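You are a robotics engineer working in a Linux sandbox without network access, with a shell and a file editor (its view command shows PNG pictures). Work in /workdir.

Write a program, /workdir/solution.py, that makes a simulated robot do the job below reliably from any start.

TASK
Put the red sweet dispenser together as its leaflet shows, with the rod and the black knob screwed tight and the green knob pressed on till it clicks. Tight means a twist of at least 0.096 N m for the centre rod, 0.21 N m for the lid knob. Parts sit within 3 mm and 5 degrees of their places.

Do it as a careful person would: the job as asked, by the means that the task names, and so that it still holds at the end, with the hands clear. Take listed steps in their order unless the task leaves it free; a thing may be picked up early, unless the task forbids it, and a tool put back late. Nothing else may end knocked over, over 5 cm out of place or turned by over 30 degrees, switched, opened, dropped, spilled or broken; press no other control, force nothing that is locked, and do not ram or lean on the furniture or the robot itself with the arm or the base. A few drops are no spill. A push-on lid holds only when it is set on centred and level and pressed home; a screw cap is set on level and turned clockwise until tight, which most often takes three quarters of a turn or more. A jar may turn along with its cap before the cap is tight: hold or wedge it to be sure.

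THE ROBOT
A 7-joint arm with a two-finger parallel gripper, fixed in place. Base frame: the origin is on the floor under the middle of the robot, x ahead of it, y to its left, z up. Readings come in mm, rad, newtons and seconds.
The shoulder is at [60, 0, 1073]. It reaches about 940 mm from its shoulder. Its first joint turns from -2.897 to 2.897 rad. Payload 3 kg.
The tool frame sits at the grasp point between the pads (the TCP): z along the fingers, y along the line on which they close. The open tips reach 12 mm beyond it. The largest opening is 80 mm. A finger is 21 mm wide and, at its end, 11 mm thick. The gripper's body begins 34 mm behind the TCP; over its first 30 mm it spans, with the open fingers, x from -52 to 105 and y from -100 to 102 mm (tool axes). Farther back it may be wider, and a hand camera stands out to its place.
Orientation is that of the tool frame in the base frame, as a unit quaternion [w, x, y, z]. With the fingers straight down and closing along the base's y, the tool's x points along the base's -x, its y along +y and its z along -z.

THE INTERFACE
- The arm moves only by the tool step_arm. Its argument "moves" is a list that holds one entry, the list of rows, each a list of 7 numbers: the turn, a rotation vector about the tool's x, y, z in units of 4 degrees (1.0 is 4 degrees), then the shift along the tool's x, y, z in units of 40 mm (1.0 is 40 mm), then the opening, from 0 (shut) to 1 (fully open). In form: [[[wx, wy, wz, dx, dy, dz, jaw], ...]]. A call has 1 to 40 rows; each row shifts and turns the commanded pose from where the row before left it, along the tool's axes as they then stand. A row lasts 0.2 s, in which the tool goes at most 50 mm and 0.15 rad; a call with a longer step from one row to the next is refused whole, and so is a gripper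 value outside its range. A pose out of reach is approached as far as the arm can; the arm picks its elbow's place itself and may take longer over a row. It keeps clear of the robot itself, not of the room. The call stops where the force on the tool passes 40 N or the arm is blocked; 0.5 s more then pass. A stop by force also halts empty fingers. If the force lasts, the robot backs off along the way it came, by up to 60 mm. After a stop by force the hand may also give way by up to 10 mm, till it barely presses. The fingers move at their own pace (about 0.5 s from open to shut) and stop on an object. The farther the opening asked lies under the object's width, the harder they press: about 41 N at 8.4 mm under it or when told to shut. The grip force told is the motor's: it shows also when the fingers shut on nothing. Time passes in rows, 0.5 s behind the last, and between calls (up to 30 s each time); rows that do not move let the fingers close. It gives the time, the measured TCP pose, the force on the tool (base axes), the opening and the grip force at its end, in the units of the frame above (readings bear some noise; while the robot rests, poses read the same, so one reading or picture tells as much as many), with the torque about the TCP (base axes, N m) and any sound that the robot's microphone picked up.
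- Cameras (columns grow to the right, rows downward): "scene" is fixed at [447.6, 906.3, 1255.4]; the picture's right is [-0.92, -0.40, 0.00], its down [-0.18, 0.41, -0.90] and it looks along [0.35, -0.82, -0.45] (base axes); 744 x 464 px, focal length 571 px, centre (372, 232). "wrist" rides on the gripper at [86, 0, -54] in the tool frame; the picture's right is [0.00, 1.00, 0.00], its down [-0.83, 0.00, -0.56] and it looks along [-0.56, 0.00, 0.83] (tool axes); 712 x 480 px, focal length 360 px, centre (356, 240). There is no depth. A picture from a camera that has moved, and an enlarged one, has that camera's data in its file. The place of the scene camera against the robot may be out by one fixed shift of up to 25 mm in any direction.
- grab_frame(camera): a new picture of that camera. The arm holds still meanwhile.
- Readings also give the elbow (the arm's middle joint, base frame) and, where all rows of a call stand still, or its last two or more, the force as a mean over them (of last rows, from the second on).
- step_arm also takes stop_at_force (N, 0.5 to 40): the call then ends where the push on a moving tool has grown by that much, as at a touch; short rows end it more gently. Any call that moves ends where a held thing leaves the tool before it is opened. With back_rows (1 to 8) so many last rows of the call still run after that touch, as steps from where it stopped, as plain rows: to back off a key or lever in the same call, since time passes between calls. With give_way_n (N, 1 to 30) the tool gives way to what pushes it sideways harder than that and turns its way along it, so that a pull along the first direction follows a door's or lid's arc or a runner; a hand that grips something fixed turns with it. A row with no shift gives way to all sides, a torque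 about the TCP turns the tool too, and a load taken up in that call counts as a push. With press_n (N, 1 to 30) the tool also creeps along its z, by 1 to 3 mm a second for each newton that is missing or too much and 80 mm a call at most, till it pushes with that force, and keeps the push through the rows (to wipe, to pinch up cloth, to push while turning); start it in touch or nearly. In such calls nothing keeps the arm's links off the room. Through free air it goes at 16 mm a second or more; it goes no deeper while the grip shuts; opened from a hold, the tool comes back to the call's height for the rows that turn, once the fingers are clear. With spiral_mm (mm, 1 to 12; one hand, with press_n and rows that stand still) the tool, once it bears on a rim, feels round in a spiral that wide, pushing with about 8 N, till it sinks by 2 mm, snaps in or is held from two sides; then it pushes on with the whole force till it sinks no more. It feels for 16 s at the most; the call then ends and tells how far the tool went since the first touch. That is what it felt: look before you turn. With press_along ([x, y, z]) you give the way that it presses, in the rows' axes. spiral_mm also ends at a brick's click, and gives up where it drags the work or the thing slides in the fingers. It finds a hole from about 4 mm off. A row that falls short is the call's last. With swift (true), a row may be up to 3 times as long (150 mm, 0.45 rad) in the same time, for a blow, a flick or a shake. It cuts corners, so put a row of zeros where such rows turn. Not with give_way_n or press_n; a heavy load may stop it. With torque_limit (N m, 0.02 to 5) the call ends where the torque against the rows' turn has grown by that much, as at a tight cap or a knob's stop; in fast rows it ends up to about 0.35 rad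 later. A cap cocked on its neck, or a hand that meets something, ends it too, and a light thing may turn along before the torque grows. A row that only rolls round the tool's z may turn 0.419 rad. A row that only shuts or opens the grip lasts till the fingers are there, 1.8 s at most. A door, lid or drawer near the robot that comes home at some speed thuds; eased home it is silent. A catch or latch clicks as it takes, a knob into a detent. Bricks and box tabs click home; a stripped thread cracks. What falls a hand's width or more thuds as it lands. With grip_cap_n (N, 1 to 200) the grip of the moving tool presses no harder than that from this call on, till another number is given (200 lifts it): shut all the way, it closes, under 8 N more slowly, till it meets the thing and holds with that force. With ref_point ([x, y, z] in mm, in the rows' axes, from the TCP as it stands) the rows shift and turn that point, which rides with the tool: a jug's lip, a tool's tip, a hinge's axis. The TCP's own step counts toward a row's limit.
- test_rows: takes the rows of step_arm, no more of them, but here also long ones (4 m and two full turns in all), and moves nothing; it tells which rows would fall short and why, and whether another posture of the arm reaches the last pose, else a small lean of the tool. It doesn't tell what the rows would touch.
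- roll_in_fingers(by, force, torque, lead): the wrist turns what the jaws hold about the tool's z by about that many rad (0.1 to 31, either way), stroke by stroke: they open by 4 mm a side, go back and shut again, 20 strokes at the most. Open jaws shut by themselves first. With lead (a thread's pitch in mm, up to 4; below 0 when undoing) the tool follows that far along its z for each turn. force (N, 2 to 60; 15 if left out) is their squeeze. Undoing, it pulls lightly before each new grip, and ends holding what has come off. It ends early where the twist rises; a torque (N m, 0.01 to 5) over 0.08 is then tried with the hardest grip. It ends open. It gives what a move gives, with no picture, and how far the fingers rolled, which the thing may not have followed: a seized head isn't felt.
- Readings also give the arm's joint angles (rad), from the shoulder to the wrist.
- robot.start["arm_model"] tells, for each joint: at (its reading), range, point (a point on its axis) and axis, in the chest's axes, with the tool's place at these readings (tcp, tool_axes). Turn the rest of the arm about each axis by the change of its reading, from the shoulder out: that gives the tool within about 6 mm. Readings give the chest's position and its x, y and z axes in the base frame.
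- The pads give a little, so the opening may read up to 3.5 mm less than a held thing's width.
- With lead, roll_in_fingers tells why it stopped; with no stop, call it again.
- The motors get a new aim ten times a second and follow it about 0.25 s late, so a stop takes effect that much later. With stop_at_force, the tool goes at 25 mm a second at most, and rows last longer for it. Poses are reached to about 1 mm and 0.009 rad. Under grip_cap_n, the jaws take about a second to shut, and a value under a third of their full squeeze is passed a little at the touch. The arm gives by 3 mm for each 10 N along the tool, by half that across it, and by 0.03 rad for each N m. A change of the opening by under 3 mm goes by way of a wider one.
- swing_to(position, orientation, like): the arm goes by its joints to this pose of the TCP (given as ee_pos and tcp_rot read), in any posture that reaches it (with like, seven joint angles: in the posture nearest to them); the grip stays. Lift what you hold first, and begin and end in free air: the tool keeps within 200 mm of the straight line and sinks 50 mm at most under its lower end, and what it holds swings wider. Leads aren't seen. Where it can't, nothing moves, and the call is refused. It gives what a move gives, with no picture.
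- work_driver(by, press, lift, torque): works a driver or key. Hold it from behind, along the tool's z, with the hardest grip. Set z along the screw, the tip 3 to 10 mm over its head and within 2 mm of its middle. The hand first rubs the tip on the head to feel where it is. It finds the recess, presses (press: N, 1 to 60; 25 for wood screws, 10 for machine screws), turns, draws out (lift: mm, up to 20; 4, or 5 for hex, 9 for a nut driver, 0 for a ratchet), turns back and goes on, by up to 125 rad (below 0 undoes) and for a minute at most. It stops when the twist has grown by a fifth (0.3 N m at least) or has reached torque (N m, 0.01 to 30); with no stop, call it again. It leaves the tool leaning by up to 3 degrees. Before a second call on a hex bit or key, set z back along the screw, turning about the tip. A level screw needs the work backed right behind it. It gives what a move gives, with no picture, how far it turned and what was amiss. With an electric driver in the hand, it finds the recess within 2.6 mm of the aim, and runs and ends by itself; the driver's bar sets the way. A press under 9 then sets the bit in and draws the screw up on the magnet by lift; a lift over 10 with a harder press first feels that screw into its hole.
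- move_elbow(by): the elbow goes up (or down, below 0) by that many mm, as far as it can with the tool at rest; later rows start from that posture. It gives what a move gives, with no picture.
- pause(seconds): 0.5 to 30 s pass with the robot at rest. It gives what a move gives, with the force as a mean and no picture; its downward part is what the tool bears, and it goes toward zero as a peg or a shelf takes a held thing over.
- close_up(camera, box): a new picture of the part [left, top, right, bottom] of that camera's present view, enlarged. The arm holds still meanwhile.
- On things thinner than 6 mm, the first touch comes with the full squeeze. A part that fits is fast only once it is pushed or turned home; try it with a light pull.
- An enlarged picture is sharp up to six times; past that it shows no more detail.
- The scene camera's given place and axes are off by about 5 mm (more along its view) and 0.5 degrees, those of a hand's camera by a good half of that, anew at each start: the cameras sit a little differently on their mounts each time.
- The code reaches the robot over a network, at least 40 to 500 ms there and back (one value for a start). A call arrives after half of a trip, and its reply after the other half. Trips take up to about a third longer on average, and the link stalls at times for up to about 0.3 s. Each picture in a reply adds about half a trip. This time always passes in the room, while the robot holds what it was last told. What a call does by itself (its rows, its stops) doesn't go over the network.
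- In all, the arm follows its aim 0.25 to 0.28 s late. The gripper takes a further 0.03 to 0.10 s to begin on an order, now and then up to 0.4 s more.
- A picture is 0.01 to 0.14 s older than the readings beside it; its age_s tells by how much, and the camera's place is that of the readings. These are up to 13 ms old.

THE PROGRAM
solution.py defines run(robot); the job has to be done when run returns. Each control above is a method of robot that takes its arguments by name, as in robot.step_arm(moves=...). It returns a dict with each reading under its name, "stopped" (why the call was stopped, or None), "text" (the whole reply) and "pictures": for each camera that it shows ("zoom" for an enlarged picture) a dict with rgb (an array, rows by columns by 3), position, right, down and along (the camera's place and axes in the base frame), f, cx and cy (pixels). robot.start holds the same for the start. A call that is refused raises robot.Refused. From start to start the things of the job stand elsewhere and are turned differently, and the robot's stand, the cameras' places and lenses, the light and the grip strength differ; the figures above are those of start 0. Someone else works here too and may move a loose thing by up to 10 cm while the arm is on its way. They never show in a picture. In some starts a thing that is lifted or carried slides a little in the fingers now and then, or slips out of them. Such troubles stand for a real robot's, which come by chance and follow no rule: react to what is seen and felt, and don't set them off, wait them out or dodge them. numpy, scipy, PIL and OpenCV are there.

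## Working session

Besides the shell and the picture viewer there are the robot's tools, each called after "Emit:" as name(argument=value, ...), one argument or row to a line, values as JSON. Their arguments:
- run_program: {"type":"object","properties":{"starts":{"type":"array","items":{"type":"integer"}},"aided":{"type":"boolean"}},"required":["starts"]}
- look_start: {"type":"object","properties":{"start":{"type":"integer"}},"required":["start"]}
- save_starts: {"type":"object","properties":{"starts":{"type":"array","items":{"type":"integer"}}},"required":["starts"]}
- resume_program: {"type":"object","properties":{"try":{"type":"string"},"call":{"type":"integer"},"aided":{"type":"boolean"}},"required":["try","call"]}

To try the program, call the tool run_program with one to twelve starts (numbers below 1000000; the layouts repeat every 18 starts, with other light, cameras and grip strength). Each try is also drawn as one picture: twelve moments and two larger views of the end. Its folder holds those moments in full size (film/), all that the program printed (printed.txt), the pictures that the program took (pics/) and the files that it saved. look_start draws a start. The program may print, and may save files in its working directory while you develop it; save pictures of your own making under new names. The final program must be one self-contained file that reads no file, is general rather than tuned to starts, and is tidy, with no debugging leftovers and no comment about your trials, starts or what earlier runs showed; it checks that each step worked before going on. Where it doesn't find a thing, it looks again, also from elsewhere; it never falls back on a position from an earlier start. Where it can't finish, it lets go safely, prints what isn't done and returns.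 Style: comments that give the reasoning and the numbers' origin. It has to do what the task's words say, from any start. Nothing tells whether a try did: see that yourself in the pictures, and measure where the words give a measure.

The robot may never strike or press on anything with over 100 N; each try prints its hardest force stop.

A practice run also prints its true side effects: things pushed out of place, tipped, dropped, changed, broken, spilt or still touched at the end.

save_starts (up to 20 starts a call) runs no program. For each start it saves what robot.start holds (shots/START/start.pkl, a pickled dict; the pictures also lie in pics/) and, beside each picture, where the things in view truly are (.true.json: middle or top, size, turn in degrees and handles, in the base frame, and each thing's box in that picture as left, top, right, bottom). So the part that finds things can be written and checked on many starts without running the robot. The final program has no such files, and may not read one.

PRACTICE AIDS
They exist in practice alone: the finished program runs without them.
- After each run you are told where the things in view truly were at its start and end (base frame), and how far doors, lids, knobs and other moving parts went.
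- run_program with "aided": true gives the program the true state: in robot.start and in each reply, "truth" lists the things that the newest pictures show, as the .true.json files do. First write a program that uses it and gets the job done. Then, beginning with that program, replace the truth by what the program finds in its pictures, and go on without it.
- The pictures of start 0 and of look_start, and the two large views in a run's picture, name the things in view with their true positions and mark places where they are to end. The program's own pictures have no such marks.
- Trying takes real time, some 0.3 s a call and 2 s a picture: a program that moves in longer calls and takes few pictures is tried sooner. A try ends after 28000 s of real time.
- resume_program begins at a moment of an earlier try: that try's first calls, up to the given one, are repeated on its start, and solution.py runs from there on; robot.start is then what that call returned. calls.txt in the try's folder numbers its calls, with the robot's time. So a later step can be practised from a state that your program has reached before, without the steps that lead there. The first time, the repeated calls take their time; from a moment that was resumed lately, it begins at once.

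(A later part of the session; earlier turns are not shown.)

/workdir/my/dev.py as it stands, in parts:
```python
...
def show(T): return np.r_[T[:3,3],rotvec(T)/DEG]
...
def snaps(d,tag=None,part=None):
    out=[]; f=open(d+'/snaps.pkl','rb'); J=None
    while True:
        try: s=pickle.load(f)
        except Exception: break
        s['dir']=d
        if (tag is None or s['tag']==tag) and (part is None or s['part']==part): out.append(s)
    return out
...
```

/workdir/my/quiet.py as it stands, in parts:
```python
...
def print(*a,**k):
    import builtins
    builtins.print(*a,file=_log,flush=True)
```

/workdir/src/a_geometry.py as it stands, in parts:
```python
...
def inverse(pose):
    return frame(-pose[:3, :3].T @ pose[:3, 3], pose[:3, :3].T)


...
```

Emit:
run_program(
  starts=[20,21,23,24,25,28,29,31,32,33,34,35],
  aided=true,
)

```text
start 20: the program ran to its end; ended at 801 s after 326 calls; force stops 0; side effects: none; picture: runs/024_start20/film.png
truly, at the start (base frame, mm): drive gear middle [484.0, 304.0, 750.0], turned -84.0 degrees; portion wheel middle [133.0, 743.0, 753.0], turned -146.0 degrees; guard plate middle [174.0, 586.0, 747.0], turned -124.0 degrees; dispenser drum middle [243.0, 834.0, 795.0], turned 122.0 degrees; dispenser lid middle [312.0, 690.0, 752.0], turned -37.0 degrees; catch cup middle [589.0, 243.0, 757.0], turned -117.0 degrees; centre rod middle [660.0, 298.0, 816.0], turned -46.0 degrees; lid knob middle [665.0, 399.0, 750.0], turned 4.0 degrees; turning knob middle [562.0, 489.0, 752.0], turned -146.0 degrees; dispenser base middle [363.0, 477.0, 795.0], turned -45.0 degrees; peg board middle [620.0, 339.0, 754.0], turned -46.0 degrees
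truly, at the end (base frame, mm): portion wheel middle [374.0, 522.0, 824.0], turned -151.0 degrees; guard plate middle [365.0, 514.0, 835.0], turned -45.0 degrees; dispenser drum middle [373.0, 522.0, 891.0], turned 67.0 degrees; dispenser lid middle [373.0, 522.0, 952.0], turned -62.0 degrees; catch cup middle [295.0, 445.0, 765.0], turned -42.0 degrees; centre rod middle [373.0, 522.0, 908.0], turned 37.0 degrees; lid knob middle [373.0, 522.0, 974.0], turned 177.0 degrees; turning knob middle [440.0, 456.0, 812.0], turned -121.0 degrees; dispenser base middle [363.0, 477.0, 795.0], turned -45.0 degrees
The dispenser is put together.

start 21: the program ran to its end; ended at 807 s after 334 calls; force stops 0; side effects: none; picture: runs/024_start21/film.png
truly, at the start (base frame, mm): drive gear middle [314.0, -445.0, 750.0], turned 68.0 degrees; portion wheel middle [625.0, -34.0, 753.0], turned 7.0 degrees; guard plate middle [540.0, -131.0, 747.0], turned 138.0 degrees; dispenser drum middle [834.0, -241.0, 795.0], turned -126.0 degrees; dispenser lid middle [641.0, -220.0, 752.0], turned -46.0 degrees; catch cup middle [217.0, -507.0, 757.0], turned 70.0 degrees; centre rod middle [396.0, -644.0, 816.0], turned -134.0 degrees; lid knob middle [304.0, -576.0, 750.0], turned -160.0 degrees; turning knob middle [325.0, -704.0, 752.0], turned -88.0 degrees
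truly, at the end (base frame, mm): drive gear middle [521.0, -373.0, 816.0], turned 82.0 degrees; portion wheel middle [522.0, -374.0, 824.0], turned -23.0 degrees; guard plate middle [514.0, -365.0, 835.0], turned -135.0 degrees; dispenser drum middle [522.0, -374.0, 891.0], turned -171.0 degrees; dispenser lid middle [522.0, -374.0, 952.0], turned -64.0 degrees; catch cup middle [444.0, -296.0, 765.0], turned 117.0 degrees; centre rod middle [522.0, -373.0, 908.0], turned -14.0 degrees; lid knob middle [522.0, -373.0, 974.0], turned 126.0 degrees; turning knob middle [455.0, -440.0, 812.0], turned 67.0 degrees; dispenser base middle [477.0, -363.0, 795.0], turned -135.0 degrees
The dispenser is put together.

start 23: the program ran to its end; ended at 837 s after 311 calls; force stops 0; side effects: none; picture: runs/024_start23/film.png
truly, at the start (base frame, mm): drive gear middle [427.0, 327.0, 750.0], turned 57.0 degrees; portion wheel middle [34.0, 653.0, 753.0], turned 54.0 degrees; guard plate middle [142.0, 560.0, 747.0], turned -54.0 degrees; dispenser drum middle [139.0, 800.0, 795.0], turned 167.0 degrees; dispenser lid middle [256.0, 687.0, 752.0], turned -55.0 degrees; catch cup middle [545.0, 300.0, 757.0], turned -21.0 degrees; centre rod middle [585.0, 407.0, 816.0], turned -53.0 degrees; lid knob middle [515.0, 375.0, 750.0], turned -68.0 degrees; turning knob middle [544.0, 199.0, 752.0], turned -123.0 degrees; dispenser base middle [327.0, 513.0, 795.0], turned -45.0 degrees
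truly, at the end (base frame, mm): drive gear middle [338.0, 558.0, 816.0], turned 83.0 degrees; portion wheel middle [338.0, 557.0, 824.0], turned 29.0 degrees; guard plate middle [330.0, 549.0, 835.0], turned -45.0 degrees; dispenser drum middle [338.0, 557.0, 891.0], turned 132.0 degrees; dispenser lid middle [338.0, 558.0, 952.0], turned -70.0 degrees; catch cup middle [260.0, 480.0, 765.0], turned 45.0 degrees; centre rod middle [338.0, 557.0, 908.0], turned 67.0 degrees; lid knob middle [338.0, 557.0, 974.0], turned 91.0 degrees; turning knob middle [404.0, 491.0, 812.0], turned -8.0 degrees; dispenser base middle [327.0, 513.0, 795.0], turned -45.0 degrees
The dispenser is put together.

start 24: the program ran to its end; ended at 930 s after 376 calls; force stops 0; side effects: none; picture: runs/024_start24/film.png
truly, at the start (base frame, mm): drive gear middle [387.0, 346.0, 750.0], turned -163.0 degrees; portion wheel middle [42.0, 650.0, 753.0], turned -45.0 degrees; guard plate middle [149.0, 567.0, 747.0], turned -56.0 degrees; dispenser drum middle [144.0, 789.0, 795.0], turned 120.0 degrees; dispenser lid middle [278.0, 704.0, 752.0], turned -45.0 degrees; catch cup middle [495.0, 262.0, 757.0], turned 48.0 degrees; centre rod middle [649.0, 358.0, 816.0], turned -42.0 degrees; lid knob middle [698.0, 383.0, 750.0], turned -84.0 degrees; turning knob middle [394.0, 651.0, 752.0], turned -109.0 degrees; dispenser base middle [327.0, 513.0, 795.0], turned -45.0 degrees
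truly, at the end (base frame, mm): drive gear middle [312.0, 519.0, 816.0], turned -129.0 degrees; portion wheel middle [312.0, 519.0, 824.0], turned -49.0 degrees; guard plate middle [307.0, 508.0, 835.0], turned -25.0 degrees; dispenser drum middle [312.0, 520.0, 891.0], turned 94.0 degrees; dispenser lid middle [312.0, 520.0, 952.0], turned -90.0 degrees; catch cup middle [265.0, 420.0, 765.0], turned 83.0 degrees; centre rod middle [312.0, 519.0, 908.0], turned 49.0 degrees; lid knob middle [312.0, 519.0, 974.0], turned -163.0 degrees; turning knob middle [397.0, 479.0, 812.0], turned -163.0 degrees; dispenser base middle [317.0, 474.0, 795.0], turned -25.0 degrees
The dispenser is put together.

start 25: the program ran to its end; ended at 1148 s after 468 calls; force stops 0; side effects: none; picture: runs/024_start25/film.png
truly, at the start (base frame, mm): drive gear middle [494.0, 282.0, 750.0], turned 68.0 degrees; portion wheel middle [106.0, 698.0, 753.0], turned 88.0 degrees; guard plate middle [197.0, 577.0, 747.0], turned 11.0 degrees; dispenser drum middle [262.0, 853.0, 795.0], turned -32.0 degrees; dispenser lid middle [349.0, 723.0, 752.0], turned -34.0 degrees; catch cup middle [575.0, 194.0, 757.0], turned -133.0 degrees; centre rod middle [676.0, 356.0, 816.0], turned -44.0 degrees; lid knob middle [567.0, 352.0, 750.0], turned 28.0 degrees; turning knob middle [750.0, 416.0, 752.0], turned -125.0 degrees; dispenser base middle [398.0, 513.0, 795.0], turned -45.0 degrees; peg board middle [634.0, 397.0, 754.0], turned -44.0 degrees; dispenser leaflet middle [598.0, 747.0, 873.0], turned -45.0 degrees
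truly, at the end (base frame, mm): portion wheel middle [408.0, 557.0, 824.0], turned 56.0 degrees; guard plate middle [400.0, 548.0, 835.0], turned -45.0 degrees; dispenser drum middle [408.0, 557.0, 891.0], turned -76.0 degrees; dispenser lid middle [408.0, 557.0, 952.0], turned -125.0 degrees; catch cup middle [332.0, 479.0, 765.0], turned 26.0 degrees; centre rod middle [409.0, 557.0, 908.0], turned 71.0 degrees; lid knob middle [409.0, 557.0, 974.0], turned -152.0 degrees; turning knob middle [475.0, 491.0, 812.0], turned 33.0 degrees; dispenser base middle [398.0, 513.0, 795.0], turned -45.0 degrees
The dispenser is put together.

start 28: the program ran to its end; ended at 768 s after 314 calls; force stops 0; side effects: none; picture: runs/024_start28/film.png
truly, at the start (base frame, mm): drive gear middle [491.0, 299.0, 750.0], turned -52.0 degrees; portion wheel middle [233.0, 724.0, 753.0], turned 160.0 degrees; guard plate middle [253.0, 540.0, 747.0], turned 40.0 degrees; dispenser drum middle [345.0, 834.0, 795.0], turned -37.0 degrees; dispenser lid middle [357.0, 644.0, 752.0], turned -45.0 degrees; catch cup middle [538.0, 194.0, 757.0], turned 55.0 degrees; centre rod middle [667.0, 304.0, 816.0], turned -54.0 degrees; lid knob middle [626.0, 169.0, 750.0], turned -139.0 degrees; turning knob middle [479.0, 148.0, 752.0], turned 113.0 degrees; dispenser base middle [398.0, 442.0, 795.0], turned -45.0 degrees
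truly, at the end (base frame, mm): drive gear middle [409.0, 486.0, 816.0], turned -48.0 degrees; portion wheel middle [409.0, 486.0, 824.0], turned 134.0 degrees; guard plate middle [400.0, 477.0, 835.0], turned -45.0 degrees; dispenser drum middle [409.0, 487.0, 891.0], turned -81.0 degrees; dispenser lid middle [408.0, 487.0, 952.0], turned -70.0 degrees; catch cup middle [331.0, 409.0, 765.0], turned 90.0 degrees; centre rod middle [409.0, 487.0, 908.0], turned 69.0 degrees; lid knob middle [409.0, 487.0, 974.0], turned 117.0 degrees; turning knob middle [475.0, 420.0, 812.0], turned -132.0 degrees; dispenser base middle [398.0, 442.0, 795.0], turned -45.0 degrees
The dispenser is put together.

start 29: the program ran to its end; ended at 836 s after 346 calls; force stops 0; side effects: none; picture: runs/024_start29/film.png
truly, at the start (base frame, mm): drive gear middle [430.0, 308.0, 750.0], turned 12.0 degrees; portion wheel middle [53.0, 629.0, 753.0], turned 172.0 degrees; guard plate middle [113.0, 494.0, 747.0], turned -25.0 degrees; dispenser drum middle [152.0, 732.0, 795.0], turned -40.0 degrees; dispenser lid middle [275.0, 641.0, 752.0], turned -46.0 degrees; catch cup middle [503.0, 111.0, 757.0], turned -44.0 degrees; centre rod middle [664.0, 357.0, 816.0], turned -20.0 degrees; lid knob middle [464.0, 515.0, 750.0], turned -117.0 degrees; turning knob middle [518.0, 474.0, 752.0], turned -63.0 degrees; dispenser base middle [327.0, 442.0, 795.0], turned -45.0 degrees; peg board middle [609.0, 377.0, 754.0], turned -20.0 degrees
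truly, at the end (base frame, mm): drive gear middle [339.0, 487.0, 816.0], turned 52.0 degrees; portion wheel middle [338.0, 487.0, 824.0], turned 167.0 degrees; guard plate middle [331.0, 478.0, 835.0], turned -41.0 degrees; dispenser drum middle [338.0, 487.0, 891.0], turned -63.0 degrees; dispenser lid middle [338.0, 487.0, 952.0], turned -51.0 degrees; catch cup middle [260.0, 410.0, 765.0], turned 12.0 degrees; centre rod middle [338.0, 487.0, 908.0], turned 107.0 degrees; lid knob middle [338.0, 487.0, 974.0], turned 48.0 degrees; turning knob middle [404.0, 420.0, 812.0], turned -59.0 degrees; dispenser base middle [327.0, 442.0, 795.0], turned -45.0 degrees
The dispenser is put together.

start 31: the program ran to its end; ended at 754 s after 305 calls; force stops 1, the hardest at 40 N; side effects: none; picture: runs/024_start31/film.png
truly, at the start (base frame, mm): drive gear middle [461.0, 367.0, 750.0], turned -135.0 degrees; portion wheel middle [104.0, 682.0, 753.0], turned -121.0 degrees; guard plate middle [215.0, 623.0, 747.0], turned -41.0 degrees; dispenser drum middle [233.0, 853.0, 795.0], turned 144.0 degrees; dispenser lid middle [300.0, 708.0, 752.0], turned -41.0 degrees; catch cup middle [530.0, 160.0, 757.0], turned 15.0 degrees; centre rod middle [654.0, 309.0, 816.0], turned -55.0 degrees; lid knob middle [635.0, 417.0, 750.0], turned -180.0 degrees; turning knob middle [307.0, 386.0, 752.0], turned -142.0 degrees; dispenser base middle [398.0, 513.0, 795.0], turned -45.0 degrees
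truly, at the end (base frame, mm): portion wheel middle [410.0, 558.0, 824.0], turned -156.0 degrees; guard plate middle [400.0, 549.0, 835.0], turned -45.0 degrees; dispenser drum middle [409.0, 557.0, 891.0], turned 110.0 degrees; dispenser lid middle [408.0, 557.0, 952.0], turned -56.0 degrees; catch cup middle [330.0, 480.0, 765.0], turned 50.0 degrees; centre rod middle [409.0, 557.0, 908.0], turned 57.0 degrees; lid knob middle [409.0, 557.0, 974.0], turned -15.0 degrees; turning knob middle [475.0, 491.0, 812.0], turned -67.0 degrees; dispenser base middle [398.0, 513.0, 795.0], turned -45.0 degrees
The dispenser is put together.

start 32: the program ran to its end; ended at 827 s after 352 calls; force stops 0; side effects: none; picture: runs/024_start32/film.png
truly, at the start (base frame, mm): drive gear middle [600.0, -141.0, 750.0], turned 33.0 degrees; portion wheel middle [571.0, 358.0, 753.0], turned -177.0 degrees; guard plate middle [609.0, 202.0, 747.0], turned 60.0 degrees; dispenser drum middle [808.0, 353.0, 795.0], turned 101.0 degrees; dispenser lid middle [763.0, 200.0, 752.0], turned -86.0 degrees; catch cup middle [649.0, -246.0, 757.0], turned -103.0 degrees; centre rod middle [743.0, -288.0, 816.0], turned -85.0 degrees; lid knob middle [793.0, 77.0, 750.0], turned 47.0 degrees; turning knob middle [824.0, -230.0, 752.0], turned 71.0 degrees
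truly, at the end (base frame, mm): portion wheel middle [684.0, 56.0, 824.0], turned 139.0 degrees; guard plate middle [673.0, 55.0, 835.0], turned -90.0 degrees; dispenser drum middle [683.0, 55.0, 891.0], turned 41.0 degrees; dispenser lid middle [684.0, 55.0, 952.0], turned -116.0 degrees; catch cup middle [573.0, 54.0, 765.0], turned -83.0 degrees; centre rod middle [683.0, 55.0, 908.0], turned 30.0 degrees; lid knob middle [683.0, 55.0, 974.0], turned -111.0 degrees; turning knob middle [683.0, -39.0, 812.0], turned -179.0 degrees; dispenser base middle [644.0, 31.0, 795.0], turned -90.0 degrees
The dispenser is put together.

start 33: the program ran to its end; ended at 951 s after 398 calls; force stops 0; side effects: none; picture: runs/024_start33/film.png
truly, at the start (base frame, mm): drive gear middle [405.0, 225.0, 750.0], turned 107.0 degrees; portion wheel middle [-15.0, 694.0, 753.0], turned -39.0 degrees; guard plate middle [118.0, 607.0, 747.0], turned 112.0 degrees; dispenser drum middle [88.0, 808.0, 795.0], turned 154.0 degrees; dispenser lid middle [206.0, 715.0, 752.0], turned -51.0 degrees; catch cup middle [290.0, 303.0, 757.0], turned 57.0 degrees; centre rod middle [533.0, 369.0, 816.0], turned -59.0 degrees; lid knob middle [555.0, 336.0, 756.0], turned -45.0 degrees; turning knob middle [465.0, 495.0, 764.0], turned 148.0 degrees; peg board middle [503.0, 419.0, 754.0], turned -59.0 degrees; dispenser base middle [257.0, 513.0, 795.0], turned -45.0 degrees
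truly, at the end (base frame, mm): drive gear middle [267.0, 558.0, 816.0], turned 137.0 degrees; portion wheel middle [267.0, 557.0, 824.0], turned -13.0 degrees; guard plate middle [258.0, 548.0, 835.0], turned -45.0 degrees; dispenser drum middle [267.0, 557.0, 891.0], turned 119.0 degrees; dispenser lid middle [267.0, 557.0, 952.0], turned -156.0 degrees; catch cup middle [190.0, 479.0, 765.0], turned 59.0 degrees; centre rod middle [267.0, 557.0, 908.0], turned 61.0 degrees; lid knob middle [267.0, 557.0, 974.0], turned 120.0 degrees; turning knob middle [334.0, 491.0, 812.0], turned 169.0 degrees; dispenser base middle [257.0, 513.0, 795.0], turned -45.0 degrees; peg board middle [502.0, 419.0, 754.0], turned -59.0 degrees
The dispenser is put together.

start 34: the program ran to its end; ended at 848 s after 354 calls; force stops 0; side effects: none; picture: runs/024_start34/film.png
truly, at the start (base frame, mm): drive gear middle [438.0, 429.0, 750.0], turned -28.0 degrees; portion wheel middle [-27.0, 757.0, 753.0], turned -70.0 degrees; guard plate middle [149.0, 630.0, 747.0], turned -159.0 degrees; dispenser drum middle [122.0, 817.0, 795.0], turned -34.0 degrees; dispenser lid middle [251.0, 750.0, 752.0], turned -45.0 degrees; catch cup middle [484.0, 336.0, 757.0], turned -28.0 degrees; centre rod middle [578.0, 459.0, 816.0], turned -45.0 degrees; lid knob middle [564.0, 412.0, 756.0], turned 58.0 degrees; turning knob middle [301.0, 329.0, 752.0], turned -63.0 degrees
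truly, at the end (base frame, mm): portion wheel middle [303.0, 592.0, 824.0], turned -66.0 degrees; guard plate middle [294.0, 584.0, 835.0], turned -45.0 degrees; dispenser drum middle [303.0, 593.0, 891.0], turned -79.0 degrees; dispenser lid middle [303.0, 592.0, 952.0], turned -140.0 degrees; catch cup middle [224.0, 515.0, 765.0], turned -13.0 degrees; centre rod middle [302.0, 593.0, 908.0], turned 76.0 degrees; lid knob middle [302.0, 593.0, 974.0], turned -137.0 degrees; turning knob middle [369.0, 526.0, 812.0], turned -78.0 degrees; dispenser base middle [292.0, 548.0, 795.0], turned -45.0 degrees
The dispenser is put together.

start 35: the program ran to its end; ended at 779 s after 307 calls; force stops 0; side effects: none; picture: runs/024_start35/film.png
truly, at the start (base frame, mm): drive gear middle [213.0, -408.0, 750.0], turned 102.0 degrees; portion wheel middle [713.0, 46.0, 753.0], turned 48.0 degrees; guard plate middle [624.0, -28.0, 747.0], turned -63.0 degrees; dispenser drum middle [807.0, -95.0, 795.0], turned 63.0 degrees; dispenser lid middle [715.0, -216.0, 752.0], turned -135.0 degrees; catch cup middle [417.0, -512.0, 757.0], turned 67.0 degrees; centre rod middle [283.0, -514.0, 816.0], turned -125.0 degrees; lid knob middle [396.0, -181.0, 750.0], turned -26.0 degrees; turning knob middle [344.0, -582.0, 752.0], turned 56.0 degrees; peg board middle [317.0, -466.0, 754.0], turned -125.0 degrees
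truly, at the end (base frame, mm): drive gear middle [558.0, -268.0, 816.0], turned 147.0 degrees; portion wheel middle [558.0, -267.0, 824.0], turned 33.0 degrees; guard plate middle [549.0, -260.0, 835.0], turned -135.0 degrees; dispenser drum middle [558.0, -267.0, 891.0], turned 37.0 degrees; dispenser lid middle [557.0, -268.0, 952.0], turned -150.0 degrees; catch cup middle [479.0, -190.0, 765.0], turned 102.0 degrees; centre rod middle [557.0, -267.0, 908.0], turned 66.0 degrees; lid knob middle [557.0, -267.0, 974.0], turned 132.0 degrees; turning knob middle [491.0, -334.0, 812.0], turned -148.0 degrees; dispenser base middle [513.0, -257.0, 795.0], turned -135.0 degrees; peg board middle [317.0, -466.0, 754.0], turned -125.0 degrees
The dispenser is put together.
```

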